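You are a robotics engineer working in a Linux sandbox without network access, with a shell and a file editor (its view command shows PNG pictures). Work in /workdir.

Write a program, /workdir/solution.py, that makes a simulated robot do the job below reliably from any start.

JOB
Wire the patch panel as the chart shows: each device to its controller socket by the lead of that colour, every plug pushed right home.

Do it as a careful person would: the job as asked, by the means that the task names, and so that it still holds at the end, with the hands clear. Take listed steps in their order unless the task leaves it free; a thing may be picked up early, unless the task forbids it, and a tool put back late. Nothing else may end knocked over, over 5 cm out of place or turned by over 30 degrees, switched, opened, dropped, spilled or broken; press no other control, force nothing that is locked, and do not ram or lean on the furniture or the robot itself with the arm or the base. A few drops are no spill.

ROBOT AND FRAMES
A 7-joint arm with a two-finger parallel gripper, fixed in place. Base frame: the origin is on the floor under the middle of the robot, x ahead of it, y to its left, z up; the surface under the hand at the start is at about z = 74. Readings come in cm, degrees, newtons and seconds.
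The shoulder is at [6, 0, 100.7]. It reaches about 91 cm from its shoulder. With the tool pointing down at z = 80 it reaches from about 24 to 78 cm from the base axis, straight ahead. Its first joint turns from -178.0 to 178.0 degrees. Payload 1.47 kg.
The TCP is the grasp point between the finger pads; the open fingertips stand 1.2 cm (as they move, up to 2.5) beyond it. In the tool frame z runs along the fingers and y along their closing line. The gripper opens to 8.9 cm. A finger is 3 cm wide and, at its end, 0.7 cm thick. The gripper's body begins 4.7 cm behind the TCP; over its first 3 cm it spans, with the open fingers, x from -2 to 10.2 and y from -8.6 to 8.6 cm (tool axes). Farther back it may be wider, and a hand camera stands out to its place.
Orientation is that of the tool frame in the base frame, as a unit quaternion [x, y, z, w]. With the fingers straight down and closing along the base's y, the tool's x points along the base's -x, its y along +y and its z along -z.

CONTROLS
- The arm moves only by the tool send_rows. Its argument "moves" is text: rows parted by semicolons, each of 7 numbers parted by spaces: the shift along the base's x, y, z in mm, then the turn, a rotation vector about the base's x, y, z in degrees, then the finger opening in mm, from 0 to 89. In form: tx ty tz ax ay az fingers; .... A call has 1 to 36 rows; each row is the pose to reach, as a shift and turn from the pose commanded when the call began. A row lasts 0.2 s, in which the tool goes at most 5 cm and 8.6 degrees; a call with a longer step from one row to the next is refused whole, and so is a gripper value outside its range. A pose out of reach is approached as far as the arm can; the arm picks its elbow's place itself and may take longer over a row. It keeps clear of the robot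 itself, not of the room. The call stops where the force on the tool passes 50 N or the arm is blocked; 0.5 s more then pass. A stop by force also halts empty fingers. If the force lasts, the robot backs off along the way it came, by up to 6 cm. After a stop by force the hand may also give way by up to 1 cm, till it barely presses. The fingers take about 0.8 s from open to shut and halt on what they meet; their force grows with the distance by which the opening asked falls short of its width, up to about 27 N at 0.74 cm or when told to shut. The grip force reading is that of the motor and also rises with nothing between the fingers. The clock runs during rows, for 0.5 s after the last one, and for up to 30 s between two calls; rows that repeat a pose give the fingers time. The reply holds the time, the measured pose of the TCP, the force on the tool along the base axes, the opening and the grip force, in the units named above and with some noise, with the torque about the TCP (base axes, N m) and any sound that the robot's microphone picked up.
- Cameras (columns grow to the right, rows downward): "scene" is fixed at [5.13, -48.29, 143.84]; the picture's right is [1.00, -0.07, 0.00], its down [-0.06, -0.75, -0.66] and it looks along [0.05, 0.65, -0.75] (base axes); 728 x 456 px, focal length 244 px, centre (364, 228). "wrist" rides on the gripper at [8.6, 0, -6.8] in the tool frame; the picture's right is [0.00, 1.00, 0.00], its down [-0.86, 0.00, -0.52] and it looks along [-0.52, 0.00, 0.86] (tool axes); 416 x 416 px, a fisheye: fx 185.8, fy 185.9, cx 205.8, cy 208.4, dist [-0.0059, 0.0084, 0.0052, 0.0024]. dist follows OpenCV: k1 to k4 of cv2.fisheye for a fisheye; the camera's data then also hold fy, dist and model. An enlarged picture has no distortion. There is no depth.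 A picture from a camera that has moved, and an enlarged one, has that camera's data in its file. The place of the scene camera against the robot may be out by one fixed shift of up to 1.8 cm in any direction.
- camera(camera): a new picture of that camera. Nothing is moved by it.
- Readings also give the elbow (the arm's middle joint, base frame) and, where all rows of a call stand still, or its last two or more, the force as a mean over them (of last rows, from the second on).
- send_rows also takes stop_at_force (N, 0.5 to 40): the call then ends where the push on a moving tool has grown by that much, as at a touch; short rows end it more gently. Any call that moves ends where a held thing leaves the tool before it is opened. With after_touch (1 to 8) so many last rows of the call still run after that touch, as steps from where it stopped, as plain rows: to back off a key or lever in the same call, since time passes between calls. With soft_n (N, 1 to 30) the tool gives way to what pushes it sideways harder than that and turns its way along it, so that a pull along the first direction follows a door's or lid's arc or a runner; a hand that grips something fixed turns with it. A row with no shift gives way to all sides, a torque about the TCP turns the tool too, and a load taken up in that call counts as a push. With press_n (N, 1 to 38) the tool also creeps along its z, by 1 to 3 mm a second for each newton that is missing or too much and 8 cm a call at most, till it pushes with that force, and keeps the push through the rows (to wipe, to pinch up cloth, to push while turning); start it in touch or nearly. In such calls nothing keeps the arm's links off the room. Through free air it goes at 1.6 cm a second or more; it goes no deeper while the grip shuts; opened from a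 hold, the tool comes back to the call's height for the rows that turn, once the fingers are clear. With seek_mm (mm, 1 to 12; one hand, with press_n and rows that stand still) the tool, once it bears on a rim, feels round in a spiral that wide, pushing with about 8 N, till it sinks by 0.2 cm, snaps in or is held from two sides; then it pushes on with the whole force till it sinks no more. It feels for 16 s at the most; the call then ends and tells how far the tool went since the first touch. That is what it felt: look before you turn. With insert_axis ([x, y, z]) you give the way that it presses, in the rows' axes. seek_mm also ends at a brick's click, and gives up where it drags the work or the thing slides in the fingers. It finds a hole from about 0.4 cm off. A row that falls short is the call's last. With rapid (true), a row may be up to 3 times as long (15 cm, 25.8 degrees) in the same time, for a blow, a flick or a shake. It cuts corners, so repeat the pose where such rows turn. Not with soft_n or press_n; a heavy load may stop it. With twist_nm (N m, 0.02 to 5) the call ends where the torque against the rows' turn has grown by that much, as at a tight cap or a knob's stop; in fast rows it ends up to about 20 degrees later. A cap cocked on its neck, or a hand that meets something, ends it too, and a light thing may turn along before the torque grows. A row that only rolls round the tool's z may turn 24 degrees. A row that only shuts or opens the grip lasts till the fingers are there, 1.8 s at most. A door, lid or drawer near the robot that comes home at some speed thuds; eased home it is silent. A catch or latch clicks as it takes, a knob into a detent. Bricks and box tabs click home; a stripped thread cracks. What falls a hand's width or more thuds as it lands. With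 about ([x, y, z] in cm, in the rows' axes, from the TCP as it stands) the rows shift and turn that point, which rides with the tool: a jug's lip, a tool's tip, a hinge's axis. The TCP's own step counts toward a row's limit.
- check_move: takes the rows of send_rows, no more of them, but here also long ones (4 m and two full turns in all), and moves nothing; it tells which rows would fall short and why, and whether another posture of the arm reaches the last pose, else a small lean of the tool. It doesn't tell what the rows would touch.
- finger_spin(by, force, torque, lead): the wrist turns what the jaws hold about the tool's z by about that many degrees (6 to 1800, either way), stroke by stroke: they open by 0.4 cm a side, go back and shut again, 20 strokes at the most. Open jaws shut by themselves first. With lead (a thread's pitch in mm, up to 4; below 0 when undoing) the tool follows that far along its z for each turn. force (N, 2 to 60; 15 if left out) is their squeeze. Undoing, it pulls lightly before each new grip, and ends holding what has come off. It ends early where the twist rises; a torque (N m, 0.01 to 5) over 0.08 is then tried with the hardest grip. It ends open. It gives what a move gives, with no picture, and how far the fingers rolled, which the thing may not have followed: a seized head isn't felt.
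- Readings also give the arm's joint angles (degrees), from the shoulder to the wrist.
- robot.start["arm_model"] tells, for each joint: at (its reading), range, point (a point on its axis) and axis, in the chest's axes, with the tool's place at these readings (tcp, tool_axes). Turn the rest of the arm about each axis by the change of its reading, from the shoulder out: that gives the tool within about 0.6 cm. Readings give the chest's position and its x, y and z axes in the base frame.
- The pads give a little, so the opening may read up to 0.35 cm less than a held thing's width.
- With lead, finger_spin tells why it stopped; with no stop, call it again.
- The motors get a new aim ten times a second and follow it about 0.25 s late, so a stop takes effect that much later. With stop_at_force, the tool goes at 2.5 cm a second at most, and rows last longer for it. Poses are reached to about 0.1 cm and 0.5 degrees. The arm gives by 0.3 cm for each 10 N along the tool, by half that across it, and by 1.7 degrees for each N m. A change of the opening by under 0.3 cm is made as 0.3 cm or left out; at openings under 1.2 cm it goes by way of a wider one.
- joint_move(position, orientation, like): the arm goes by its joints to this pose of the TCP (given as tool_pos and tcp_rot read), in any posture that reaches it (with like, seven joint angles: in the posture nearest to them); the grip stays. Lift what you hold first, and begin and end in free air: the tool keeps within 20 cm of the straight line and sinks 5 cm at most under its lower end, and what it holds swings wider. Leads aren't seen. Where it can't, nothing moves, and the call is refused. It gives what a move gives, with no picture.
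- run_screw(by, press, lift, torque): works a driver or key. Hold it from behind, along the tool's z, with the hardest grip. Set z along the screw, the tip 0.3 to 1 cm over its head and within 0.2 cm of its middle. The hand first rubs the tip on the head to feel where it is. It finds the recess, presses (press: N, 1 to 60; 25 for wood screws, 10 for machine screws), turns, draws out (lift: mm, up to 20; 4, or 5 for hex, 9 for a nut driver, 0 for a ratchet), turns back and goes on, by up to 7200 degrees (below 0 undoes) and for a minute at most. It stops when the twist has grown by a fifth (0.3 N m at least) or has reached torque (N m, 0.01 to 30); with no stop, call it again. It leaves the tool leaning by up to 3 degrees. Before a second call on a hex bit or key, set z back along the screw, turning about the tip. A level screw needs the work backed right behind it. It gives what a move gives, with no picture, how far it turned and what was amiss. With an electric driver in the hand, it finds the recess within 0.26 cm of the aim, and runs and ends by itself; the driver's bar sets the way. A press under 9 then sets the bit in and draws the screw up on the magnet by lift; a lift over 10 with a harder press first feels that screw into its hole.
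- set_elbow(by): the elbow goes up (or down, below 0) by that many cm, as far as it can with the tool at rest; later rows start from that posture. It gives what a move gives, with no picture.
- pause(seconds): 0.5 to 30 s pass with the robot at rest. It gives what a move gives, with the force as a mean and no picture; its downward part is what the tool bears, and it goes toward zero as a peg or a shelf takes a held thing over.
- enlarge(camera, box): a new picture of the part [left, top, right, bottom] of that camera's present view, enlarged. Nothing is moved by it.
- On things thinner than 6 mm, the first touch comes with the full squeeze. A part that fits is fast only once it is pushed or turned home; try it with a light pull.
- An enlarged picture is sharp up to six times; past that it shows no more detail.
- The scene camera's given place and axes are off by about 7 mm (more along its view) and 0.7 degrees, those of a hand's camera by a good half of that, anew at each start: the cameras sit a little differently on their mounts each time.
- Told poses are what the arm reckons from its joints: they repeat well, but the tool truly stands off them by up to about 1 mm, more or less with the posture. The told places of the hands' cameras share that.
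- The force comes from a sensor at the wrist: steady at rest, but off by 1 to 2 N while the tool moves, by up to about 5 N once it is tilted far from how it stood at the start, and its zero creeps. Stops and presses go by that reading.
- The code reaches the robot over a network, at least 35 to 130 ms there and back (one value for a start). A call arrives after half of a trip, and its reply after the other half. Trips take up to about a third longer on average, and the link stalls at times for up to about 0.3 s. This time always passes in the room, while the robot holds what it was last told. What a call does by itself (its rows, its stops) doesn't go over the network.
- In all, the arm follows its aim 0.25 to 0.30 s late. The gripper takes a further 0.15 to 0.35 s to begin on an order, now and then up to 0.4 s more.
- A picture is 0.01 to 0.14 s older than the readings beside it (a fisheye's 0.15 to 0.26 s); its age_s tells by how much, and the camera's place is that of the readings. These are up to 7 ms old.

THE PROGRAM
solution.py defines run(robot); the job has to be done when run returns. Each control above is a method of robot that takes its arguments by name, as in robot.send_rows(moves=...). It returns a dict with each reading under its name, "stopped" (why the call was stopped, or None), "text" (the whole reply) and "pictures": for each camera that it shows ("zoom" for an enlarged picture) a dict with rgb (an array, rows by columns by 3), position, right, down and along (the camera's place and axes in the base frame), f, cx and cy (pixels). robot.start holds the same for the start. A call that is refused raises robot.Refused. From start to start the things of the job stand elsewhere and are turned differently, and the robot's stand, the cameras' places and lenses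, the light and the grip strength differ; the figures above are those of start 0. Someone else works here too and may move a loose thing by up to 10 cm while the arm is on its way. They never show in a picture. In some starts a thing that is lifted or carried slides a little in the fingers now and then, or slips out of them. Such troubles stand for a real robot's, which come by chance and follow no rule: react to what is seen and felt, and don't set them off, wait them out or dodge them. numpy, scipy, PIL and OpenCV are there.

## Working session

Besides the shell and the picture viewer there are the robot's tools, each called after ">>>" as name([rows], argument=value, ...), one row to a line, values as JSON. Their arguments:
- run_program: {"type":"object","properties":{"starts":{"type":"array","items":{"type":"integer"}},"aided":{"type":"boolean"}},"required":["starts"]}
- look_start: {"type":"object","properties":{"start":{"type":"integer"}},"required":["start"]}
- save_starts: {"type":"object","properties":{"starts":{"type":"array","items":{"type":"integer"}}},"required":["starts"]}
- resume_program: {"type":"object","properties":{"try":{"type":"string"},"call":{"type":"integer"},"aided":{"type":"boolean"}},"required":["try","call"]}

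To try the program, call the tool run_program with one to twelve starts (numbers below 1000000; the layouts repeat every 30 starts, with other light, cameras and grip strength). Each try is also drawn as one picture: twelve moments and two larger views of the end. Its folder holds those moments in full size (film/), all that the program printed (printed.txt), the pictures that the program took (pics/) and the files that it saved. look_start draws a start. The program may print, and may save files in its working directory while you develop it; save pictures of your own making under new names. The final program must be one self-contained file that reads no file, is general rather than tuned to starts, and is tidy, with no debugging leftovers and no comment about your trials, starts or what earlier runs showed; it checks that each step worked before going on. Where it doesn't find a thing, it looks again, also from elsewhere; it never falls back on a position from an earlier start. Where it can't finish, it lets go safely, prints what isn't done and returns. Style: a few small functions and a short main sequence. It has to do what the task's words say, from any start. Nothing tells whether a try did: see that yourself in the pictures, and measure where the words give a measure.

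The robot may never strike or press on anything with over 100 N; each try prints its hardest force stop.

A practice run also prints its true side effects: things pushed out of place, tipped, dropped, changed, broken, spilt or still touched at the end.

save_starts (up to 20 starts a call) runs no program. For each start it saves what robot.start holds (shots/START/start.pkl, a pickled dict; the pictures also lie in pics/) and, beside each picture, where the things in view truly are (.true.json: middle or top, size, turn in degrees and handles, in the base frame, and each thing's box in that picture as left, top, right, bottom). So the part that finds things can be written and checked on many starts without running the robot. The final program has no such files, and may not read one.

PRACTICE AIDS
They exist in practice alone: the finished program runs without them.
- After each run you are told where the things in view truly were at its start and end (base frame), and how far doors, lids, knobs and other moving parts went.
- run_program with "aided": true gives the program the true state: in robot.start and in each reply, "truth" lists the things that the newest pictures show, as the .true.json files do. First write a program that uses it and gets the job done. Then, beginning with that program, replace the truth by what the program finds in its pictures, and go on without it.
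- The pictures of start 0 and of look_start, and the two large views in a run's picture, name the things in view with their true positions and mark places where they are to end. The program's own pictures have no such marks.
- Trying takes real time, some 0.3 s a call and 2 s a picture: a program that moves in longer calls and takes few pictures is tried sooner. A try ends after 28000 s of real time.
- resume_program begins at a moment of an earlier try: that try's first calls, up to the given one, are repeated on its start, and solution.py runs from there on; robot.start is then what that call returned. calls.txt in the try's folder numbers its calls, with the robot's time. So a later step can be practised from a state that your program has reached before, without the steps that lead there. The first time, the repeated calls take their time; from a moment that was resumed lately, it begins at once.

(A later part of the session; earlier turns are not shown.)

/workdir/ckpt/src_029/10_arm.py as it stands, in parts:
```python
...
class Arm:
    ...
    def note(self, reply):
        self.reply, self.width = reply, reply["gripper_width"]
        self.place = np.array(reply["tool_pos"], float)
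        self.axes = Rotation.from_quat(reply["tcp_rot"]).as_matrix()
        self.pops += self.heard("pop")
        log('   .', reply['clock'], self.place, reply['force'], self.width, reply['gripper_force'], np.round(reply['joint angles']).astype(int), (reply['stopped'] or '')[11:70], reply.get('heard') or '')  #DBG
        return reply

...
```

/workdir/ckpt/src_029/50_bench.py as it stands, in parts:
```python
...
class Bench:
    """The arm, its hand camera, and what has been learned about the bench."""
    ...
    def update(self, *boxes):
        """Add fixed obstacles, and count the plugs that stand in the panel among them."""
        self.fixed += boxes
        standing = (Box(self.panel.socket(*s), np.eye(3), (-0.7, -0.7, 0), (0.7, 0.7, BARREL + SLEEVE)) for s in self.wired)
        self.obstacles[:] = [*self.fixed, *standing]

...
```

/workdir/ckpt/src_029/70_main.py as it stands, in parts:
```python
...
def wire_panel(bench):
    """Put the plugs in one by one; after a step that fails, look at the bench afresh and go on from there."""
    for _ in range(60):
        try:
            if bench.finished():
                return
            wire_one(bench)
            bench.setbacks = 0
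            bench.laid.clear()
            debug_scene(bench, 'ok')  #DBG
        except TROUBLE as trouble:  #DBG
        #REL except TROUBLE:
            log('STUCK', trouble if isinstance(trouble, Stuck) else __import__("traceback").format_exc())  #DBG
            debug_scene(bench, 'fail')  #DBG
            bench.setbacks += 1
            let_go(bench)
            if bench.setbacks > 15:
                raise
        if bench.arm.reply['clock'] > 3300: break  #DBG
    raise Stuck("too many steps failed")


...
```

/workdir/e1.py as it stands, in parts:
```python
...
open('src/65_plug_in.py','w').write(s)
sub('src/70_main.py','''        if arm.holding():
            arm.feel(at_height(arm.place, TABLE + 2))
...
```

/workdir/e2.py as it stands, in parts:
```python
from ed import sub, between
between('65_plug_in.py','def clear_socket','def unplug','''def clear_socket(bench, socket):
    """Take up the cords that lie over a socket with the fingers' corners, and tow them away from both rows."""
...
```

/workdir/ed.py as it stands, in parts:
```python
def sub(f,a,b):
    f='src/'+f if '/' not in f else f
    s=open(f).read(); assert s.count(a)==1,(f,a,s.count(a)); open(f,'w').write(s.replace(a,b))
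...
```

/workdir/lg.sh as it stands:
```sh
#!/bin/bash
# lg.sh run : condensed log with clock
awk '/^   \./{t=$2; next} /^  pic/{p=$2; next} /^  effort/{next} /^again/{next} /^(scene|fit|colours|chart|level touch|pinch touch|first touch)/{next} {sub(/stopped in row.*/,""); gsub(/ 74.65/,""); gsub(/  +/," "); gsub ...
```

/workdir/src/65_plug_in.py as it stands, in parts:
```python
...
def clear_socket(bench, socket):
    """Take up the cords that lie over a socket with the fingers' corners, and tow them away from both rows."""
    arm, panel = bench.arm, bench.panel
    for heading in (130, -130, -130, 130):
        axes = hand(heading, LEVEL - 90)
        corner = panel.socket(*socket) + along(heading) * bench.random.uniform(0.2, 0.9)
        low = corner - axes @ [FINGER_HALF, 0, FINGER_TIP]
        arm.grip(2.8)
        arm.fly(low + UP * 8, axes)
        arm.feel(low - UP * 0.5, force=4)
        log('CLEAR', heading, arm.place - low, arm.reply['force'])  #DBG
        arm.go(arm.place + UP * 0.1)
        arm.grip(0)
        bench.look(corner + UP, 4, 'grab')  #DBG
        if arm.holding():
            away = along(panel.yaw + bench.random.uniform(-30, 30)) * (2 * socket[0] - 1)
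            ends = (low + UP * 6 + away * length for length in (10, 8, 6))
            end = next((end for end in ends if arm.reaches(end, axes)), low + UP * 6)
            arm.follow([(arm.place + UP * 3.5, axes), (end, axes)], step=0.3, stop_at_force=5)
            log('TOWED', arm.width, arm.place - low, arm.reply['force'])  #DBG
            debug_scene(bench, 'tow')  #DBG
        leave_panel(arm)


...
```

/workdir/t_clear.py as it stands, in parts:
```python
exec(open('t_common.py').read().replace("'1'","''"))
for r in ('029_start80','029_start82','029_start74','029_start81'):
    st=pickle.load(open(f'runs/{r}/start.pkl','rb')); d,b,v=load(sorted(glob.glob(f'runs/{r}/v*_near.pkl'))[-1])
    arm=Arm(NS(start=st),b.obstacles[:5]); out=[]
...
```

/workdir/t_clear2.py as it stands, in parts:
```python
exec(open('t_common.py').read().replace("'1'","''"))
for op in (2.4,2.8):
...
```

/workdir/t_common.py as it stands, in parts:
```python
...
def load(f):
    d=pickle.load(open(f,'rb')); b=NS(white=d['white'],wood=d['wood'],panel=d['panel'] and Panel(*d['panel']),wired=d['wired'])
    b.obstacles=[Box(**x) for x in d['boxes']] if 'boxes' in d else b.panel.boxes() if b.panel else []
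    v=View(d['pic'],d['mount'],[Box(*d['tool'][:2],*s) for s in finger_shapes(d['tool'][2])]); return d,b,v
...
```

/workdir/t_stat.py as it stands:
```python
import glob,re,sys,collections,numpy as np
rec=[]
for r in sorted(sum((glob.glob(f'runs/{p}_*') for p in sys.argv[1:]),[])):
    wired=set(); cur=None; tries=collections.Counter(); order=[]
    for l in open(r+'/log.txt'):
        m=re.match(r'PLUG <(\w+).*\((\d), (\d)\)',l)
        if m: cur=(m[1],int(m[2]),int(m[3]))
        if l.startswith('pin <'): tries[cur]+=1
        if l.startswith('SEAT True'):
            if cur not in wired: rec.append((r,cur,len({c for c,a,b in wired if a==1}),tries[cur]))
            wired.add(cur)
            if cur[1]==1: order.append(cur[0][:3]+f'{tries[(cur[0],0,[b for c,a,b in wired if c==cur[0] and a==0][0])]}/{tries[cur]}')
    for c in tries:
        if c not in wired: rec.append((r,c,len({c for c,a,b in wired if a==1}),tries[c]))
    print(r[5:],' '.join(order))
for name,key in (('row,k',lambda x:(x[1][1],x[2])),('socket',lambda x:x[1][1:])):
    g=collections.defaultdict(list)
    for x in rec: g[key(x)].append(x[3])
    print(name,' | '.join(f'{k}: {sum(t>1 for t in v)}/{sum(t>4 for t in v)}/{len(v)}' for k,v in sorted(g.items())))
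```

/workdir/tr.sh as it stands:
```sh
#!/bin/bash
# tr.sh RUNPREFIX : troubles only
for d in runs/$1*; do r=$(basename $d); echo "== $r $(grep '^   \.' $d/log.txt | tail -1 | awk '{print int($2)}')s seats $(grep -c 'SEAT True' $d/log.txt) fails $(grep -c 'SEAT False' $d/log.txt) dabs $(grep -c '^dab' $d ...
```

View /workdir/v/m.jpg

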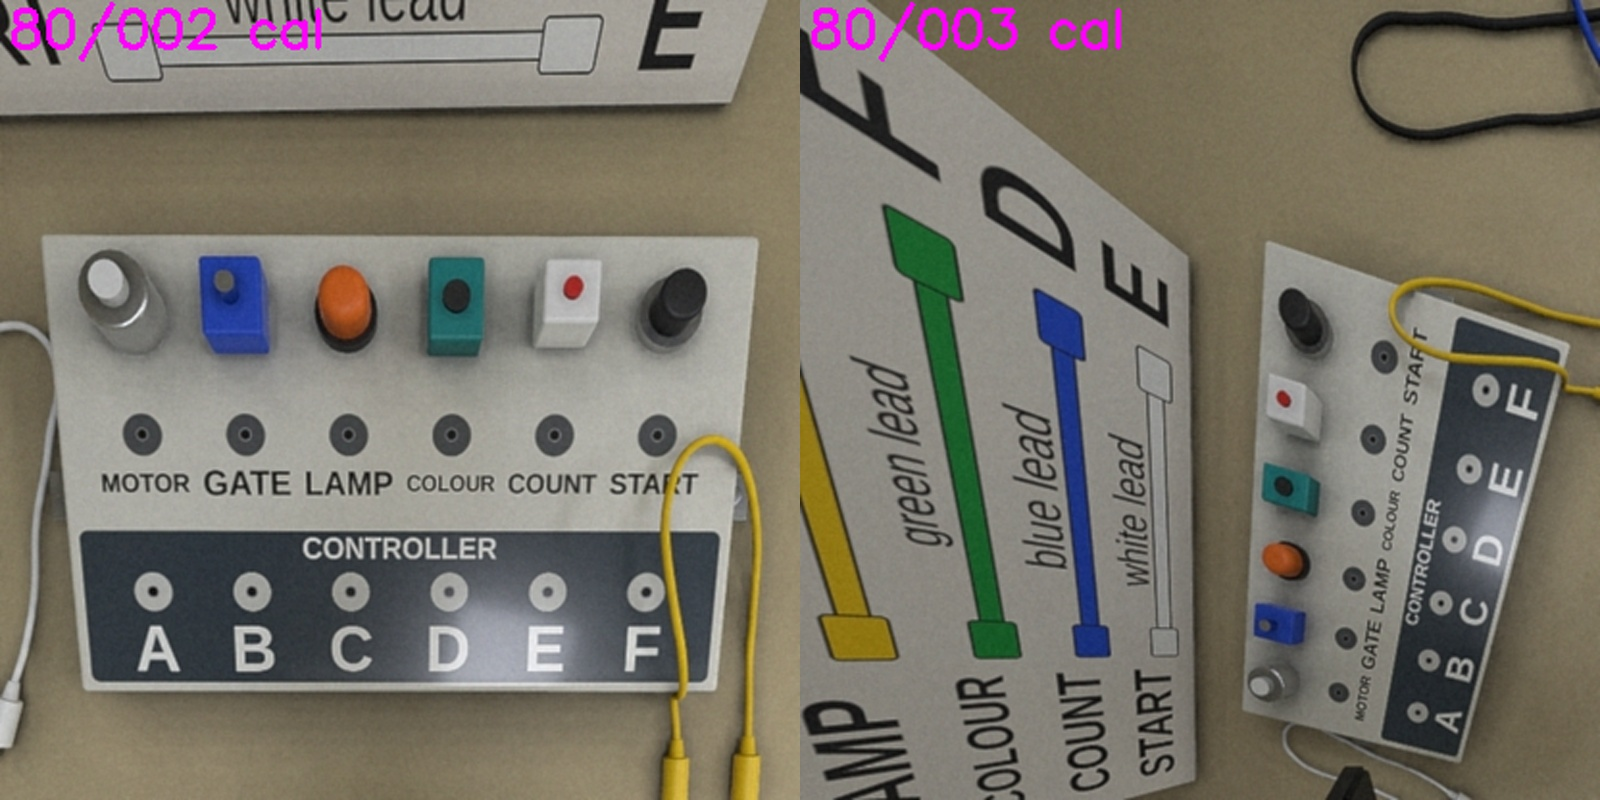

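```bash
cd /workdir && python - <<'E'
from ed import sub
sub('65_plug_in.py','uniform(0.2, 0.9)','uniform(-0.1, 0.5)')
sub('70_main.py',"bench.arm.reply['clock'] > 3300: break","bench.arm.reply['clock'] > 2700 and len(bench.wired) < 11: break")
E
cat > t_mock.py <<'E'
exec(open('t_common.py').read().replace("'1'","''"))
r='029_start80'
st=pickle.load(open(f'runs/{r}/start.pkl','rb')); d,b0,v=load(sorted(glob.glob(f'runs/{r}/v*_near.pkl'))[-1])
class R:
    start=st; Refused=RuntimeError; p=np.array(st['tool_pos'],float); q=Rotation.from_quat(st['tcp_rot']); j=st['joint angles']; w=2.4; n=0
    def rep(s): return {**st,'tool_pos':s.p.copy(),'tcp_rot':s.q.as_quat(),'gripper_width':s.w,'joint angles':s.j,'stopped':None}
    def send_rows(s,moves,**k):
        m=np.array([[float(x) for x in row.split()] for row in moves.split(';')]); s.n+=len(m)
        assert len(m)<=36 and np.linalg.norm(np.diff(np.vstack([np.zeros(7),m]),axis=0)[:,:3],axis=1).max()<50
        s.p=s.p+m[-1,:3]/10; s.q=Rotation.from_rotvec(m[-1,3:6],degrees=True)*s.q; s.w=max(m[-1,6]/10,.3); return s.rep()
    def joint_move(s,position,orientation,like): s.p=np.array(position); s.q=Rotation.from_quat(orientation); s.j=like; return s.rep()
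b=Bench(R()); b.panel=b0.panel; b.update(*b0.obstacles[:5]); b.look=lambda *a:None; debug_scene=lambda *a:None
log=lambda *a: print(*a) if a[0] in('CLEAR','TOWED') else None
clear_socket(b,(1,3)); clear_socket(b,(0,2)); print(b.robot.n)
E
python t_mock.py | head -20 && ./build.sh && cp -r src ckpt/src_030
```

```text
CLEAR 130 [ 0.   0.  -0.5] [0.0, 0.0, 0.0]
TOWED 0.3 [ 9.71 -2.39  6.  ] [0.0, 0.0, 0.0]
CLEAR -130 [ 0.   0.  -0.5] [0.0, 0.0, 0.0]
TOWED 0.3 [ 8.74 -4.85  6.  ] [0.0, 0.0, 0.0]
CLEAR -130 [ 0.   0.  -0.5] [0.0, 0.0, 0.0]
TOWED 0.3 [9.08 4.18 6.  ] [0.0, 0.0, 0.0]
CLEAR 130 [ 0.   0.  -0.5] [0.0, 0.0, 0.0]
TOWED 0.3 [9.71 2.38 6.  ] [0.0, 0.0, 0.0]
CLEAR 130 [ 0.   0.  -0.5] [0.0, 0.0, 0.0]
TOWED 0.3 [-8.98 -4.4   6.  ] [0.0, 0.0, 0.0]
CLEAR -130 [ 0.   0.  -0.5] [0.0, 0.0, 0.0]
TOWED 0.3 [-8.67  4.98  6.  ] [0.0, 0.0, 0.0]
CLEAR -130 [ 0.   0.  -0.5] [0.0, 0.0, 0.0]
TOWED 0.3 [-8.83  4.7   6.  ] [0.0, 0.0, 0.0]
CLEAR 130 [ 0.   0.  -0.5] [0.0, 0.0, 0.0]
TOWED 0.3 [-9.43  3.34  6.  ] [0.0, 0.0, 0.0]
880
1499 solution.py
```

>>> run_program(starts=[65,66,69,87,88,89,90,91,101,102,105,109])

```text
start 65: the program ran to its end; ended at 1350 s after 683 calls; force stops 0; side effects: none; picture: runs/030_start65/film.png
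truly, at the start (base frame, cm): patch lead middle [58.2, 29.6, 74.2]; plug middle [46.9, 32.1, 74.6], turned -92.0 degrees; plug middle [46.7, 28.1, 74.6], turned -92.0 degrees; patch lead middle [48.2, 16.9, 74.3]; plug middle [36.9, 16.1, 74.6], turned -81.0 degrees; plug middle [37.5, 12.1, 74.6], turned -81.0 degrees; patch lead middle [60.0, 21.1, 74.2]; plug middle [49.2, 16.8, 74.6], turned -58.0 degrees; plug middle [51.3, 13.3, 74.6], turned -58.0 degrees; patch lead middle [49.7, -28.9, 74.2]; plug middle [38.7, -24.8, 74.6], turned -78.0 degrees; plug middle [40.3, -27.5, 74.6], turned -87.0 degrees; patch lead middle [54.5, -42.7, 74.2]; plug middle [43.7, -38.2, 74.6], turned -103.0 degrees; plug middle [42.8, -42.1, 74.6], turned -103.0 degrees; patch lead middle [69.7, -48.0, 74.2]
truly, at the end (base frame, cm): patch lead middle [59.2, -15.8, 80.9]; plug middle [58.8, -12.4, 78.5], turned 99.0 degrees; plug middle [51.8, -22.0, 78.5], turned -28.0 degrees; patch lead middle [58.3, 2.4, 79.7]; plug middle [58.8, 2.0, 78.5], turned 59.0 degrees; plug middle [51.8, -2.8, 78.5], turned -33.0 degrees; patch lead middle [58.9, -14.2, 85.3]; plug middle [58.8, -22.0, 78.5], turned -171.0 degrees; plug middle [51.8, -17.2, 78.5], turned -25.0 degrees; patch lead middle [54.0, -6.3, 80.0]; plug middle [58.8, -7.6, 78.5], turned -62.0 degrees; plug middle [51.8, 2.0, 78.5], turned -179.0 degrees; patch lead middle [55.7, -8.7, 81.0]; plug middle [58.8, -17.2, 78.5], turned -82.0 degrees; plug middle [51.8, -12.4, 78.5], turned -165.0 degrees; patch lead middle [59.5, -10.4, 84.3]
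Every lead is plugged in as the chart shows.

start 66: the program ran to its end; ended at 1773 s after 904 calls; force stops 1, the hardest at 50 N; side effects: none; picture: runs/030_start66/film.png
truly, at the start (base frame, cm): patch lead middle [49.1, 40.9, 74.2]; plug middle [40.7, 49.0, 74.6], turned -124.0 degrees; plug middle [38.5, 45.7, 74.6], turned -124.0 degrees; patch lead middle [45.7, 23.8, 76.5]; plug middle [37.7, 31.4, 74.6], turned -125.0 degrees; plug middle [35.4, 28.1, 74.6], turned -125.0 degrees; patch lead middle [65.9, 38.2, 74.2]; plug middle [54.3, 37.1, 74.7], turned -76.0 degrees; plug middle [55.3, 33.3, 74.6], turned -75.0 degrees; patch lead middle [51.9, -13.1, 74.2]; plug middle [40.8, -9.6, 74.6], turned -98.0 degrees; plug middle [40.2, -13.6, 74.6], turned -98.0 degrees; patch lead middle [60.6, -17.7, 74.2]; plug middle [49.0, -19.5, 74.6], turned -71.0 degrees; plug middle [50.4, -23.3, 74.6], turned -70.0 degrees; patch lead middle [54.0, -41.2, 74.2]
truly, at the end (base frame, cm): patch lead middle [59.1, 3.4, 82.3]; plug middle [58.8, 7.6, 78.5], turned 85.0 degrees; plug middle [51.8, -2.0, 78.5], turned -21.0 degrees; patch lead middle [53.3, 21.2, 81.1]; plug middle [58.8, 22.0, 78.5], turned 123.0 degrees; plug middle [51.8, 17.2, 78.5], turned -55.0 degrees; patch lead middle [58.6, 6.0, 81.4]; plug middle [58.8, -2.0, 78.5], turned -175.0 degrees; plug middle [51.8, 2.8, 78.5], turned -32.0 degrees; patch lead middle [56.8, 15.2, 79.3]; plug middle [51.8, 22.0, 78.5], turned -135.0 degrees; plug middle [58.8, 12.4, 78.5], turned 105.0 degrees; patch lead middle [52.1, 6.6, 79.8]; plug middle [51.8, 7.6, 78.5], turned -145.0 degrees; plug middle [58.8, 2.8, 78.5], turned 113.0 degrees; patch lead middle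 [59.6, 9.8, 81.2]
Every lead is plugged in as the chart shows.

start 69: the program ran to its end; ended at 1391 s after 682 calls; force stops 0; side effects: none; picture: runs/030_start69/film.png
truly, at the start (base frame, cm): patch lead middle [49.2, 38.3, 74.2]; plug middle [37.8, 40.7, 74.6], turned -92.0 degrees; plug middle [37.7, 36.7, 74.6], turned -92.0 degrees; patch lead middle [60.3, 27.7, 74.7]; plug middle [50.8, 34.1, 74.6], turned -116.0 degrees; plug middle [49.1, 30.5, 74.6], turned -116.0 degrees; patch lead middle [71.9, 31.1, 74.2]; plug middle [60.8, 27.5, 74.6], turned -62.0 degrees; plug middle [62.7, 23.9, 74.6], turned -62.0 degrees; patch lead middle [71.8, -18.3, 74.2]; plug middle [60.5, -21.3, 74.6], turned -65.0 degrees; plug middle [62.2, -24.9, 74.6], turned -65.0 degrees; patch lead middle [50.2, -25.5, 74.2]; plug middle [38.6, -25.3, 74.6], turned -81.0 degrees; plug middle [39.2, -29.2, 74.6], turned -81.0 degrees; patch lead middle [70.1, -40.8, 74.2]
truly, at the end (base frame, cm): patch lead middle [59.0, -6.4, 81.7]; plug middle [58.8, -2.4, 78.5], turned 100.0 degrees; plug middle [51.8, -12.0, 78.5], turned -33.0 degrees; patch lead middle [58.2, 12.2, 79.8]; plug middle [58.8, 12.0, 78.5], turned 80.0 degrees; plug middle [51.8, 7.2, 78.5], turned -37.0 degrees; patch lead middle [59.4, -4.3, 82.4]; plug middle [58.8, -12.0, 78.5], turned -175.0 degrees; plug middle [51.8, -7.2, 78.5], turned -37.0 degrees; patch lead middle [53.0, 5.2, 80.6]; plug middle [51.8, 12.0, 78.5], turned -143.0 degrees; plug middle [58.8, 2.4, 78.5], turned 114.0 degrees; patch lead middle [57.1, -8.4, 79.7]; plug middle [51.8, -2.4, 78.5], turned -156.0 degrees; plug middle [58.8, -7.2, 78.5], turned 105.0 degrees; patch lead middle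 [58.4, -0.1, 80.3]
Every lead is plugged in as the chart shows.

start 87: the program ran to its end; ended at 1277 s after 645 calls; force stops 0; side effects: none; picture: runs/030_start87/film.png
truly, at the start (base frame, cm): patch lead middle [49.2, 43.3, 74.2]; plug middle [37.5, 42.5, 74.6], turned -76.0 degrees; plug middle [38.5, 38.6, 74.6], turned -76.0 degrees; patch lead middle [68.5, 40.9, 74.2]; plug middle [56.8, 40.1, 74.6], turned -76.0 degrees; plug middle [57.8, 36.2, 74.6], turned -76.0 degrees; patch lead middle [60.2, 33.9, 74.2]; plug middle [48.6, 31.5, 74.6], turned -60.0 degrees; plug middle [50.6, 28.0, 74.6], turned -60.0 degrees; patch lead middle [48.7, -14.3, 74.2]; plug middle [40.4, -7.6, 74.6], turned -63.0 degrees; plug middle [42.2, -11.2, 74.6], turned -63.0 degrees; patch lead middle [64.0, -24.8, 74.2]; plug middle [52.3, -25.0, 74.6], turned -79.0 degrees; plug middle [53.0, -29.0, 74.6], turned -79.0 degrees; patch lead middle [65.9, -40.0, 74.2]
truly, at the end (base frame, cm): patch lead middle [57.9, -0.9, 80.8]; plug middle [58.8, 2.6, 78.5], turned 69.0 degrees; plug middle [51.8, -7.0, 78.5], turned -31.0 degrees; patch lead middle [55.6, 18.4, 79.8]; plug middle [58.8, 17.0, 78.5], turned 75.0 degrees; plug middle [51.8, 12.2, 78.5], turned -37.0 degrees; patch lead middle [58.3, 1.1, 84.5]; plug middle [58.8, -7.0, 78.5], turned 180.0 degrees; plug middle [51.8, -2.2, 78.5], turned -36.0 degrees; patch lead middle [61.3, 12.2, 80.2]; plug middle [51.8, 17.0, 78.5], turned -170.0 degrees; plug middle [58.8, 7.4, 78.5], turned -39.0 degrees; patch lead middle [53.4, 2.7, 80.5]; plug middle [51.8, 2.6, 78.5], turned -143.0 degrees; plug middle [58.8, -2.2, 78.5], turned 116.0 degrees; patch lead middle [59.7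, 5.2, 81.2]
Every lead is plugged in as the chart shows.

start 88: the program ran to its end; ended at 1370 s after 678 calls; force stops 0; side effects: none; picture: runs/030_start88/film.png
truly, at the start (base frame, cm): patch lead middle [69.7, 40.3, 74.2]; plug middle [59.3, 45.7, 74.6], turned -108.0 degrees; plug middle [58.1, 41.9, 74.6], turned -108.0 degrees; patch lead middle [61.7, 32.6, 74.2]; plug middle [50.2, 34.9, 74.6], turned -91.0 degrees; plug middle [50.1, 30.9, 74.6], turned -91.0 degrees; patch lead middle [58.7, 19.8, 74.2]; plug middle [48.4, 24.0, 74.6], turned -112.0 degrees; plug middle [46.9, 20.3, 74.6], turned -112.0 degrees; patch lead middle [48.6, -17.4, 74.2]; plug middle [38.5, -12.0, 74.6], turned -73.0 degrees; plug middle [39.7, -15.8, 74.6], turned -73.0 degrees; patch lead middle [52.6, -38.4, 74.2]; plug middle [42.3, -33.0, 74.6], turned -108.0 degrees; plug middle [41.0, -36.8, 74.6], turned -108.0 degrees; patch lead middle [72.9, -42.4, 74.2]
truly, at the end (base frame, cm): patch lead middle [58.9, -6.4, 80.9]; plug middle [58.8, -2.4, 78.5], turned 102.0 degrees; plug middle [51.8, -12.0, 78.5], turned -32.0 degrees; patch lead middle [52.8, 8.4, 80.8]; plug middle [58.8, 12.0, 78.5], turned 72.0 degrees; plug middle [51.8, 7.2, 78.5], turned -37.0 degrees; patch lead middle [59.8, -4.7, 84.3]; plug middle [58.8, -12.0, 78.5], turned -162.0 degrees; plug middle [51.8, -7.2, 78.5], turned -14.0 degrees; patch lead middle [61.4, 8.4, 80.8]; plug middle [51.8, 12.0, 78.5], turned -167.0 degrees; plug middle [58.8, 2.4, 78.5], turned -30.0 degrees; patch lead middle [55.7, -9.0, 80.0]; plug middle [51.8, -2.4, 78.5], turned -157.0 degrees; plug middle [58.8, -7.2, 78.5], turned 101.0 degrees; patch lead middle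 [59.8, 0.0, 81.3]
Every lead is plugged in as the chart shows.

start 89: the program ran to its end; ended at 1770 s after 895 calls; force stops 0; side effects: none; picture: runs/030_start89/film.png
truly, at the start (base frame, cm): patch lead middle [50.6, 39.8, 74.2]; plug middle [40.0, 35.1, 74.6], turned -56.0 degrees; plug middle [42.2, 31.8, 74.6], turned -56.0 degrees; patch lead middle [68.8, 35.6, 74.2]; plug middle [57.3, 37.5, 74.6], turned -90.0 degrees; plug middle [57.4, 33.5, 74.6], turned -90.0 degrees; patch lead middle [61.6, 19.6, 74.2]; plug middle [51.7, 24.6, 74.6], turned -119.0 degrees; plug middle [49.8, 21.1, 74.6], turned -119.0 degrees; patch lead middle [59.1, -27.3, 74.2]; plug middle [48.1, -22.8, 74.6], turned -103.0 degrees; plug middle [47.8, -26.4, 74.6], turned -102.0 degrees; patch lead middle [56.4, -33.0, 74.2]; plug middle [45.2, -31.3, 74.6], turned -89.0 degrees; plug middle [44.6, -35.1, 74.6], turned -83.0 degrees; patch lead middle [71.6, -36.8, 74.2]
truly, at the end (base frame, cm): patch lead middle [61.9, -7.7, 80.5]; plug middle [58.8, -2.4, 78.5], turned -152.0 degrees; plug middle [51.8, -12.0, 78.5], turned -33.0 degrees; patch lead middle [55.1, 13.4, 80.1]; plug middle [58.8, 12.0, 78.5], turned 68.0 degrees; plug middle [51.8, 7.2, 78.5], turned -33.0 degrees; patch lead middle [60.0, -4.8, 81.8]; plug middle [58.8, -12.0, 78.5], turned -151.0 degrees; plug middle [51.8, -7.2, 78.5], turned -17.0 degrees; patch lead middle [56.1, 3.9, 80.5]; plug middle [51.8, 12.0, 78.5], turned -146.0 degrees; plug middle [58.8, 2.4, 78.5], turned 40.0 degrees; patch lead middle [56.3, -9.2, 80.1]; plug middle [51.8, -2.4, 78.5], turned -151.0 degrees; plug middle [58.8, -7.2, 78.5], turned 112.0 degrees; patch lead middle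 [55.7, -0.5, 80.0]
Every lead is plugged in as the chart shows.

start 90: the program ran to its end; ended at 2760 s after 1201 calls; force stops 0; side effects: none; picture: runs/030_start90/film.png
truly, at the start (base frame, cm): patch lead middle [52.1, 28.0, 74.2]; plug middle [42.2, 27.7, 74.6], turned -106.0 degrees; plug middle [41.1, 23.9, 74.6], turned -106.0 degrees; patch lead middle [50.5, 19.7, 74.2]; plug middle [42.6, 17.1, 74.6], turned -102.0 degrees; plug middle [41.7, 13.2, 74.6], turned -102.0 degrees; patch lead middle [66.9, 19.2, 74.2]; plug middle [56.5, 23.1, 74.6], turned -102.0 degrees; plug middle [55.7, 19.2, 74.6], turned -102.0 degrees; patch lead middle [67.8, -25.4, 75.3]; plug middle [61.3, -25.7, 74.6], turned -59.0 degrees; plug middle [62.9, -29.4, 74.6], turned -64.0 degrees; patch lead middle [57.5, -27.6, 74.3]; plug middle [46.6, -31.7, 74.6], turned -59.0 degrees; plug middle [48.6, -35.2, 74.6], turned -59.0 degrees; patch lead middle [48.5, -47.8, 74.2]
truly, at the end (base frame, cm): patch lead middle [61.9, -12.9, 80.3]; plug middle [58.8, -7.4, 78.5], turned -133.0 degrees; plug middle [51.8, -17.0, 78.5], turned -7.0 degrees; patch lead middle [59.1, 8.8, 79.0]; plug middle [58.8, 7.0, 78.5], turned -132.0 degrees; plug middle [51.8, 2.2, 78.5], turned -3.0 degrees; patch lead middle [57.1, -9.5, 79.7]; plug middle [58.8, -17.0, 78.5], turned 178.0 degrees; plug middle [51.8, -12.2, 78.5], turned -54.0 degrees; patch lead middle [30.5, -1.0, 75.2]; plug middle [29.2, 8.9, 74.7], turned 2.0 degrees; plug middle [31.6, -7.3, 74.9], turned 83.0 degrees; patch lead middle [53.5, -6.7, 81.8]; plug middle [51.8, -7.4, 78.5], turned -144.0 degrees; plug middle [58.8, -12.2, 78.5], turned 112.0 degrees; patch lead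 middle [59.9, -4.7, 80.8]
Stopped: too many steps failed. Leads not wired: ['yellow']

start 91: the program ran to its end; ended at 1730 s after 892 calls; force stops 0; side effects: none; picture: runs/030_start91/film.png
truly, at the start (base frame, cm): patch lead middle [71.7, 32.0, 74.2]; plug middle [61.0, 36.8, 74.6], turned -104.0 degrees; plug middle [60.0, 32.9, 74.6], turned -104.0 degrees; patch lead middle [50.8, 16.6, 74.6]; plug middle [41.7, 23.5, 74.6], turned -120.0 degrees; plug middle [39.8, 20.0, 74.6], turned -120.0 degrees; patch lead middle [60.0, 22.2, 74.2]; plug middle [49.3, 17.3, 74.6], turned -55.0 degrees; plug middle [51.6, 14.0, 74.6], turned -55.0 degrees; patch lead middle [56.1, -30.1, 74.2]; plug middle [46.6, -24.1, 74.6], turned -120.0 degrees; plug middle [44.6, -27.6, 74.6], turned -120.0 degrees; patch lead middle [74.8, -37.3, 74.2]; plug middle [63.5, -34.6, 74.6], turned -94.0 degrees; plug middle [63.2, -38.6, 74.6], turned -94.0 degrees; patch lead middle [60.9, -40.7, 74.2]
truly, at the end (base frame, cm): patch lead middle [64.2, -11.6, 81.7]; plug middle [63.8, -7.4, 78.5], turned 85.0 degrees; plug middle [56.8, -17.0, 78.5], turned -35.0 degrees; patch lead middle [63.5, 7.6, 79.7]; plug middle [63.8, 7.0, 78.5], turned 66.0 degrees; plug middle [56.8, 2.2, 78.5], turned -35.0 degrees; patch lead middle [61.8, -7.6, 80.0]; plug middle [56.8, -12.2, 78.5], turned -19.0 degrees; plug middle [63.8, -17.0, 78.5], turned 8.0 degrees; patch lead middle [61.1, -1.6, 80.4]; plug middle [56.8, 7.0, 78.5], turned -145.0 degrees; plug middle [63.8, -2.6, 78.5], turned 37.0 degrees; patch lead middle [60.0, -4.7, 80.4]; plug middle [63.8, -12.2, 78.5], turned -79.0 degrees; plug middle [56.8, -7.4, 78.5], turned -167.0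 degrees; patch lead middle [62.9, -4.8, 81.7]
Every lead is plugged in as the chart shows.

start 101: the program ran to its end; ended at 1783 s after 903 calls; force stops 0; side effects: none; picture: runs/030_start101/film.png
truly, at the start (base frame, cm): patch lead middle [68.8, 46.7, 74.2]; plug middle [59.5, 53.6, 74.6], turned -117.0 degrees; plug middle [57.7, 50.0, 74.6], turned -117.0 degrees; patch lead middle [53.7, 47.1, 74.2]; plug middle [41.9, 46.7, 74.6], turned -56.0 degrees; plug middle [44.1, 43.4, 74.6], turned -56.0 degrees; patch lead middle [55.1, 33.7, 74.2]; plug middle [43.5, 34.6, 74.6], turned -85.0 degrees; plug middle [43.8, 30.6, 74.6], turned -85.0 degrees; patch lead middle [55.6, -9.3, 74.3]; plug middle [43.9, -8.5, 74.6], turned -75.0 degrees; plug middle [44.9, -12.4, 74.6], turned -75.0 degrees; patch lead middle [62.5, -17.0, 74.2]; plug middle [50.9, -18.8, 74.6], turned -71.0 degrees; plug middle [52.2, -22.6, 74.6], turned -71.0 degrees; patch lead middle [51.1, -31.4, 74.2]
truly, at the end (base frame, cm): patch lead middle [50.5, 5.6, 81.3]; plug middle [51.8, -2.0, 78.5], turned -7.0 degrees; plug middle [58.8, 7.6, 78.5], turned -114.0 degrees; patch lead middle [52.1, 16.1, 80.9]; plug middle [58.8, 22.1, 78.5], turned 105.0 degrees; plug middle [51.8, 17.2, 78.5], turned -37.0 degrees; patch lead middle [59.7, 5.1, 81.4]; plug middle [58.8, -2.0, 78.5], turned -179.0 degrees; plug middle [51.8, 2.8, 78.5], turned -27.0 degrees; patch lead middle [59.1, 15.7, 80.7]; plug middle [51.8, 22.0, 78.5], turned -151.0 degrees; plug middle [58.8, 12.4, 78.5], turned 115.0 degrees; patch lead middle [52.4, 6.8, 81.0]; plug middle [51.8, 7.6, 78.5], turned -143.0 degrees; plug middle [58.8, 2.8, 78.5], turned 105.0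 degrees; patch lead middle [56.9, 7.8, 83.8]
Every lead is plugged in as the chart shows.

start 102: the program ran to its end; ended at 1341 s after 674 calls; force stops 0; side effects: none; picture: runs/030_start102/film.png
truly, at the start (base frame, cm): patch lead middle [48.4, 27.3, 74.2]; plug middle [40.7, 36.0, 74.6], turned -129.0 degrees; plug middle [38.2, 32.9, 74.6], turned -129.0 degrees; patch lead middle [68.9, 35.1, 74.2]; plug middle [57.4, 37.2, 74.6], turned -90.0 degrees; plug middle [57.4, 33.2, 74.6], turned -90.0 degrees; patch lead middle [58.2, 19.5, 74.2]; plug middle [47.8, 22.5, 74.6], turned -112.0 degrees; plug middle [46.4, 18.8, 74.6], turned -112.0 degrees; patch lead middle [50.9, -20.2, 74.2]; plug middle [39.6, -16.9, 74.6], turned -92.0 degrees; plug middle [39.5, -20.9, 74.6], turned -92.0 degrees; patch lead middle [71.3, -32.2, 74.2]; plug middle [59.6, -32.8, 74.6], turned -77.0 degrees; plug middle [60.5, -36.7, 74.6], turned -77.0 degrees; patch lead middle [50.1, -43.2, 74.2]
truly, at the end (base frame, cm): patch lead middle [58.8, -6.5, 81.4]; plug middle [58.8, -2.4, 78.5], turned 83.0 degrees; plug middle [51.8, -12.0, 78.5], turned -28.0 degrees; patch lead middle [55.4, 13.3, 79.9]; plug middle [58.8, 12.0, 78.5], turned 72.0 degrees; plug middle [51.8, 7.2, 78.5], turned -35.0 degrees; patch lead middle [55.4, -2.6, 81.4]; plug middle [51.8, -7.2, 78.5], turned -13.0 degrees; plug middle [58.8, -12.0, 78.5], turned -11.0 degrees; patch lead middle [57.5, 5.0, 79.9]; plug middle [51.8, 12.0, 78.5], turned -161.0 degrees; plug middle [58.8, 2.4, 78.5], turned 94.0 degrees; patch lead middle [53.4, -2.4, 80.4]; plug middle [51.8, -2.4, 78.5], turned -145.0 degrees; plug middle [58.8, -7.2, 78.5], turned 111.0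 degrees; patch lead middle [57.0, -2.1, 83.7]
Every lead is plugged in as the chart shows.

start 105: the program ran to its end; ended at 2646 s after 1383 calls; force stops 0; side effects: none; picture: runs/030_start105/film.png
truly, at the start (base frame, cm): patch lead middle [52.1, 44.9, 74.2]; plug middle [41.6, 48.5, 74.6], turned -110.0 degrees; plug middle [40.2, 44.9, 74.6], turned -111.0 degrees; patch lead middle [61.4, 40.4, 74.2]; plug middle [49.8, 41.2, 74.6], turned -84.0 degrees; plug middle [50.2, 37.2, 74.6], turned -84.0 degrees; patch lead middle [48.9, 37.0, 74.9]; plug middle [41.9, 23.4, 74.6], turned 155.0 degrees; plug middle [42.2, 50.9, 74.8], turned 30.0 degrees; patch lead middle [65.1, -19.8, 74.2]; plug middle [54.5, -14.8, 74.6], turned -106.0 degrees; plug middle [53.5, -18.6, 74.6], turned -106.0 degrees; patch lead middle [57.4, -21.0, 74.5]; plug middle [45.6, -23.1, 74.6], turned -58.0 degrees; plug middle [47.8, -26.5, 74.6], turned -58.0 degrees; patch lead middle [74.8, -38.8, 74.2]
truly, at the end (base frame, cm): patch lead middle [55.6, -5.0, 80.3]; plug middle [58.8, 2.6, 78.5], turned 139.0 degrees; plug middle [51.8, -7.0, 78.5], turned -17.0 degrees; patch lead middle [52.4, 13.4, 81.4]; plug middle [58.8, 17.0, 78.5], turned 82.0 degrees; plug middle [51.8, 12.2, 78.5], turned -32.0 degrees; patch lead middle [58.2, 1.5, 79.2]; plug middle [51.8, -2.2, 78.5], turned 137.0 degrees; plug middle [58.8, -7.0, 78.5], turned -34.0 degrees; patch lead middle [53.3, 10.6, 80.7]; plug middle [51.8, 17.0, 78.5], turned -144.0 degrees; plug middle [58.8, 7.4, 78.5], turned 27.0 degrees; patch lead middle [52.4, 3.4, 80.4]; plug middle [51.8, 2.6, 78.5], turned -164.0 degrees; plug middle [58.8, -2.2, 78.5], turned 59.0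 degrees; patch lead middle [58.3, 6.3, 80.6]
Every lead is plugged in as the chart shows.

start 109: the program ran to its end; ended at 1660 s after 858 calls; force stops 0; side effects: none; picture: runs/030_start109/film.png
truly, at the start (base frame, cm): patch lead middle [49.5, 46.7, 74.2]; plug middle [37.8, 47.5, 74.6], turned -84.0 degrees; plug middle [38.3, 43.6, 74.6], turned -84.0 degrees; patch lead middle [51.3, 32.3, 74.2]; plug middle [39.8, 33.8, 74.6], turned -88.0 degrees; plug middle [39.9, 29.8, 74.6], turned -88.0 degrees; patch lead middle [45.9, 14.5, 75.8]; plug middle [42.1, 25.1, 74.6], turned -122.0 degrees; plug middle [40.0, 21.8, 74.6], turned -122.0 degrees; patch lead middle [58.3, -14.7, 74.2]; plug middle [49.1, -8.8, 74.6], turned -126.0 degrees; plug middle [46.7, -12.1, 74.6], turned -126.0 degrees; patch lead middle [69.7, -20.8, 74.2]; plug middle [58.3, -18.1, 74.6], turned -93.0 degrees; plug middle [58.1, -22.1, 74.6], turned -93.0 degrees; patch lead middle [68.5, -30.3, 74.2]
truly, at the end (base frame, cm): patch lead middle [59.0, 3.9, 81.5]; plug middle [58.8, 7.6, 78.5], turned 65.0 degrees; plug middle [51.8, -2.0, 78.5], turned -32.0 degrees; patch lead middle [56.2, 23.6, 79.5]; plug middle [58.8, 22.0, 78.5], turned 83.0 degrees; plug middle [51.8, 17.2, 78.5], turned -30.0 degrees; patch lead middle [59.5, 4.6, 80.7]; plug middle [58.8, -2.0, 78.6], turned 150.0 degrees; plug middle [51.8, 2.8, 78.5], turned -58.0 degrees; patch lead middle [50.8, 14.0, 82.8]; plug middle [58.8, 12.4, 78.5], turned -66.0 degrees; plug middle [51.8, 22.0, 78.5], turned -146.0 degrees; patch lead middle [55.3, 1.6, 79.8]; plug middle [51.8, 7.6, 78.5], turned -146.0 degrees; plug middle [58.8, 2.8, 78.5], turned 41.0 degrees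; patch lead middle [58.7, 9.9, 80.3]
Every lead is plugged in as the chart shows.
```

```bash
cd /workdir; ./tr.sh 030 | cut -c1-130; python t_stat.py 030 | head -12
```

```text
== 030_start101 1783s seats 12 fails 3 dabs 55 wipes 3 lays 8 Every lead is plugged in as the chart shows.
<red (1,0) 1427 p93 REGRIP 1.01
== 030_start102 1341s seats 12 fails 1 dabs 19 wipes 0 lays 6 Every lead is plugged in as the chart shows.
<blue (0,3) 386 p33 REGRIP 0.8
== 030_start105 2646s seats 12 fails 12 dabs 30 wipes 10 lays 12 Every lead is plugged in as the chart shows.
<yellow (1,2) 1239 p79 CLEAR 130 [0.03 0.02 0.33] [-1.0, 1.2, 3.0]
<yellow (1,2) 1265 p80 CLEAR -130 [0.11 0.05 0.5 ] [1.5, 1.0, 0.4]
<yellow (1,2) 1275 p81 TOWED 0.25 [4.42 1.41 4.96] [-1.5, -1.8, -1.5]
<yellow (1,2) 1293 p81 CLEAR -130 [ 0.12 -0.14 0.64] [-0.3, 0.6, 0.6]
<yellow (1,2) 1319 p83 CLEAR 130 [-0.04 0.01 0. ] [-1.4, 1.6, 2.8]
<yellow (1,2) 1330 p84 STUCK the yellow plug did not go home
<green (0,5) 1640 p110 STUCK the fingers found no room beside the green lead
<green (0,5) 1677 p116 STUCK the fingers found no room beside the green lead
<green (0,5) 1735 p126 STUCK the fingers found no room beside the green lead
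<green (0,5) 1792 p136 STUCK the fingers found no room beside the green lead
<green (0,5) 1852 p146 STUCK the fingers found no room beside the green lead
<green (1,3) 2305 p174 CLEAR 130 [0.01 0.01 0.58] [-1.0, 0.2, 3.9]
<green (1,3) 2331 p175 CLEAR -130 [ 0.07 -0.04 0.51] [-1.1, 0.5, 0.5]
<green (1,3) 2353 p176 CLEAR -130 [ 0.02 -0.1 0.55] [-0.7, 0.6, -0.1]
<green (1,3) 2379 p177 CLEAR 130 [ 0.01 -0.02 0.43] [-1.8, 0.4, 2.9]
<green (1,3) 2393 p178 TOWED 0.2 [8.91 4.35 5.98] [-2.7, 0.2, 0.7]
<green (1,3) 2400 p178 STUCK the green plug did not go home
== 030_start109 1660s seats 12 fails 2 dabs 36 wipes 2 lays 6 Every lead is plugged in as the chart shows.
<blue (1,4) 804 p57 CLEAR 130 [ 0.03 0.06 -0.04] [-0.7, -0.2, 1.0]
<blue (1,4) 818 p58 TOWED 0.16 [ 8.51 -1.66 5.31] [-4.9, -1.7, -0.7]
<blue (1,4) 839 p58 CLEAR -130 [ 0.01 -0.09 -0.05] [-1.0, 0.1, 1.2]
<blue (1,4) 862 p60 CLEAR -130 [ 0.06 -0.09 -0.06] [-0.7, -0.1, 1.0]
<blue (1,4) 888 p61 CLEAR 130 [ 0.02 -0.02 -0.04] [-0.5, 0.0, 0.8]
<blue (1,4) 899 p62 STUCK the blue plug did not go home
== 030_start65 1350s seats 12 fails 0 dabs 26 wipes 0 lays 6 Every lead is plugged in as the chart shows.
== 030_start66 1773s seats 12 fails 1 dabs 45 wipes 2 lays 7 Every lead is plugged in as the chart shows.
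<black (1,1) 775 p55 STUCK the hand was stopped at the panel
<black (1,1) 836 p58 FELT (0, 2) True [-0.09 -0.03 2.28]
<black (1,1) 850 p58 FELT (1, 4) True [0.1 0.11 2.27]
<black (1,1) 863 p58 FELT (0, 3) True [ 0.04 -0.1 2.4 ]
<black (1,1) 876 p58 FELT (1, 2) True [0.18 0.01 2.24]
<black (1,1) 890 p58 FELT (0, 0) True [ 0.13 -0. 2.18]
<black (1,1) 895 p58 INSPECT 1 5 {(0, 1), (0, 4), (1, 5), (1, 1), (0, 5), (1, 0), (1, 3)}
== 030_start69 1390s seats 12 fails 0 dabs 29 wipes 0 lays 6 Every lead is plugged in as the chart shows.
== 030_start87 1277s seats 12 fails 0 dabs 13 wipes 0 lays 6 Every lead is plugged in as the chart shows.
== 030_start88 1369s seats 12 fails 0 dabs 23 wipes 0 lays 6 Every lead is plugged in as the chart shows.
== 030_start89 1770s seats 12 fails 5 dabs 23 wipes 4 lays 6 Every lead is plugged in as the chart shows.
<yellow (1,2) 879 p60 CLEAR 130 [0.04 0.07 0.09] [-1.7, -0.6, 1.0]
<yellow (1,2) 906 p61 CLEAR -130 [0.04 0.03 0.04] [-0.9, -0.9, 0.5]
<yellow (1,2) 929 p62 CLEAR -130 [0.06 0.01 0.21] [-0.5, -1.0, 1.4]
<yellow (1,2) 957 p63 CLEAR 130 [0. 0.05 0.02] [-0.9, -1.0, -0.8]
<yellow (1,2) 969 p64 STUCK the yellow plug did not go home
== 030_start90 2760s seats 12 fails 2 dabs 26 wipes 4 lays 21 Stopped: too many steps failed. Leads not wired: ['yellow']
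<white (1,5) 466 p38 REGRIP 0.81
<yellow (1,2) 1359 p100 STUCK the yellow lead is not where it was
<yellow (1,2) 1413 p105 STUCK the yellow lead is not where it was
<yellow (1,2) 1434 p109 STUCK the fingers did not get the yellow lead alone
<yellow (1,2) 1459 p111 UNPLUG (0, 0) [0. 0.01 0.05] 1.28
<yellow (1,2) 1535 p111 STUCK the yellow lead has to be begun again
<yellow (0,0) 1833 p128 STUCK the yellow plug would not lie well
<yellow (1,2) 2009 p143 STUCK the yellow lead is not where it was
<yellow (1,2) 2065 p148 STUCK the yellow lead is not where it was
<yellow (1,2) 2145 p159 STUCK the yellow lead is not where it was
<yellow (1,2) 2163 p161 UNPLUG (0, 0) [-0.03 -0.05 0.06] 1.28
<yellow (1,2) 2236 p161 STUCK the yellow lead has to be begun again
<yellow (0,0) 2653 p187 CLEAR 130 [0.01 0.04 0.03] [0.0, -0.7, 0.2]
<yellow (0,0) 2680 p188 CLEAR -130 [ 0.02 -0. 0.01] [-0.2, -0.5, 1.1]
<yellow (0,0) 2702 p189 CLEAR -130 [-0.04 -0.04 -0. ] [-0.4, -0.5, 1.3]
<yellow (0,0) 2729 p190 CLEAR 130 [0.01 0.05 0.01] [-0.3, -0.5, 0.7]
<yellow (0,0) 2741 p191 STUCK the yellow plug did not go home
== 030_start91 1730s seats 12 fails 4 dabs 24 wipes 3 lays 7 Every lead is plugged in as the chart shows.
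<yellow (1,2) 1127 p79 CLEAR 130 [-0.06 0.06 0.36] [1.0, -0.1, 1.3]
<yellow (1,2) 1154 p80 CLEAR -130 [ 0. -0.04 0.04] [0.4, -1.5, 0.6]
<yellow (1,2) 1176 p81 CLEAR -130 [ 0. -0.08 0.09] [0.0, -1.7, 1.6]
<yellow (1,2) 1202 p82 CLEAR 130 [-0.05 0.12 0.36] [0.6, 0.2, 1.4]
<yellow (1,2) 1213 p83 STUCK the yellow plug did not go home
030_start101 yel1/2 whi1/1 blu1/1 gre1/1 red2/1 bla1/2
030_start102 yel1/1 blu1/1 whi1/1 gre1/1 bla1/1 red1/1
030_start105 whi1/1 blu1/3 bla1/1 yel1/5 red1/1 gre1/7
030_start109 whi1/1 red1/1 blu1/4 bla1/1 yel1/1 gre1/1
030_start65 yel1/1 red1/1 blu1/1 gre1/1 bla1/1 whi1/1
030_start66 yel1/2 blu1/1 bla1/3 red1/1 whi1/1 gre1/1
030_start69 blu1/1 bla1/1 yel1/1 gre1/1 red1/1 whi1/1
030_start87 yel1/1 blu1/1 bla1/1 gre1/1 whi1/1 red1/1
030_start88 yel1/1 blu1/1 bla1/1 gre1/1 whi1/1 red1/1
030_start89 blu1/1 bla1/1 yel1/5 gre2/1 whi1/1 red1/1
030_start90 bla1/1 whi1/1 gre1/2 red1/1 blu1/1
030_start91 red1/1 whi1/1 blu1/1 yel1/5 bla1/1 gre1/1
```

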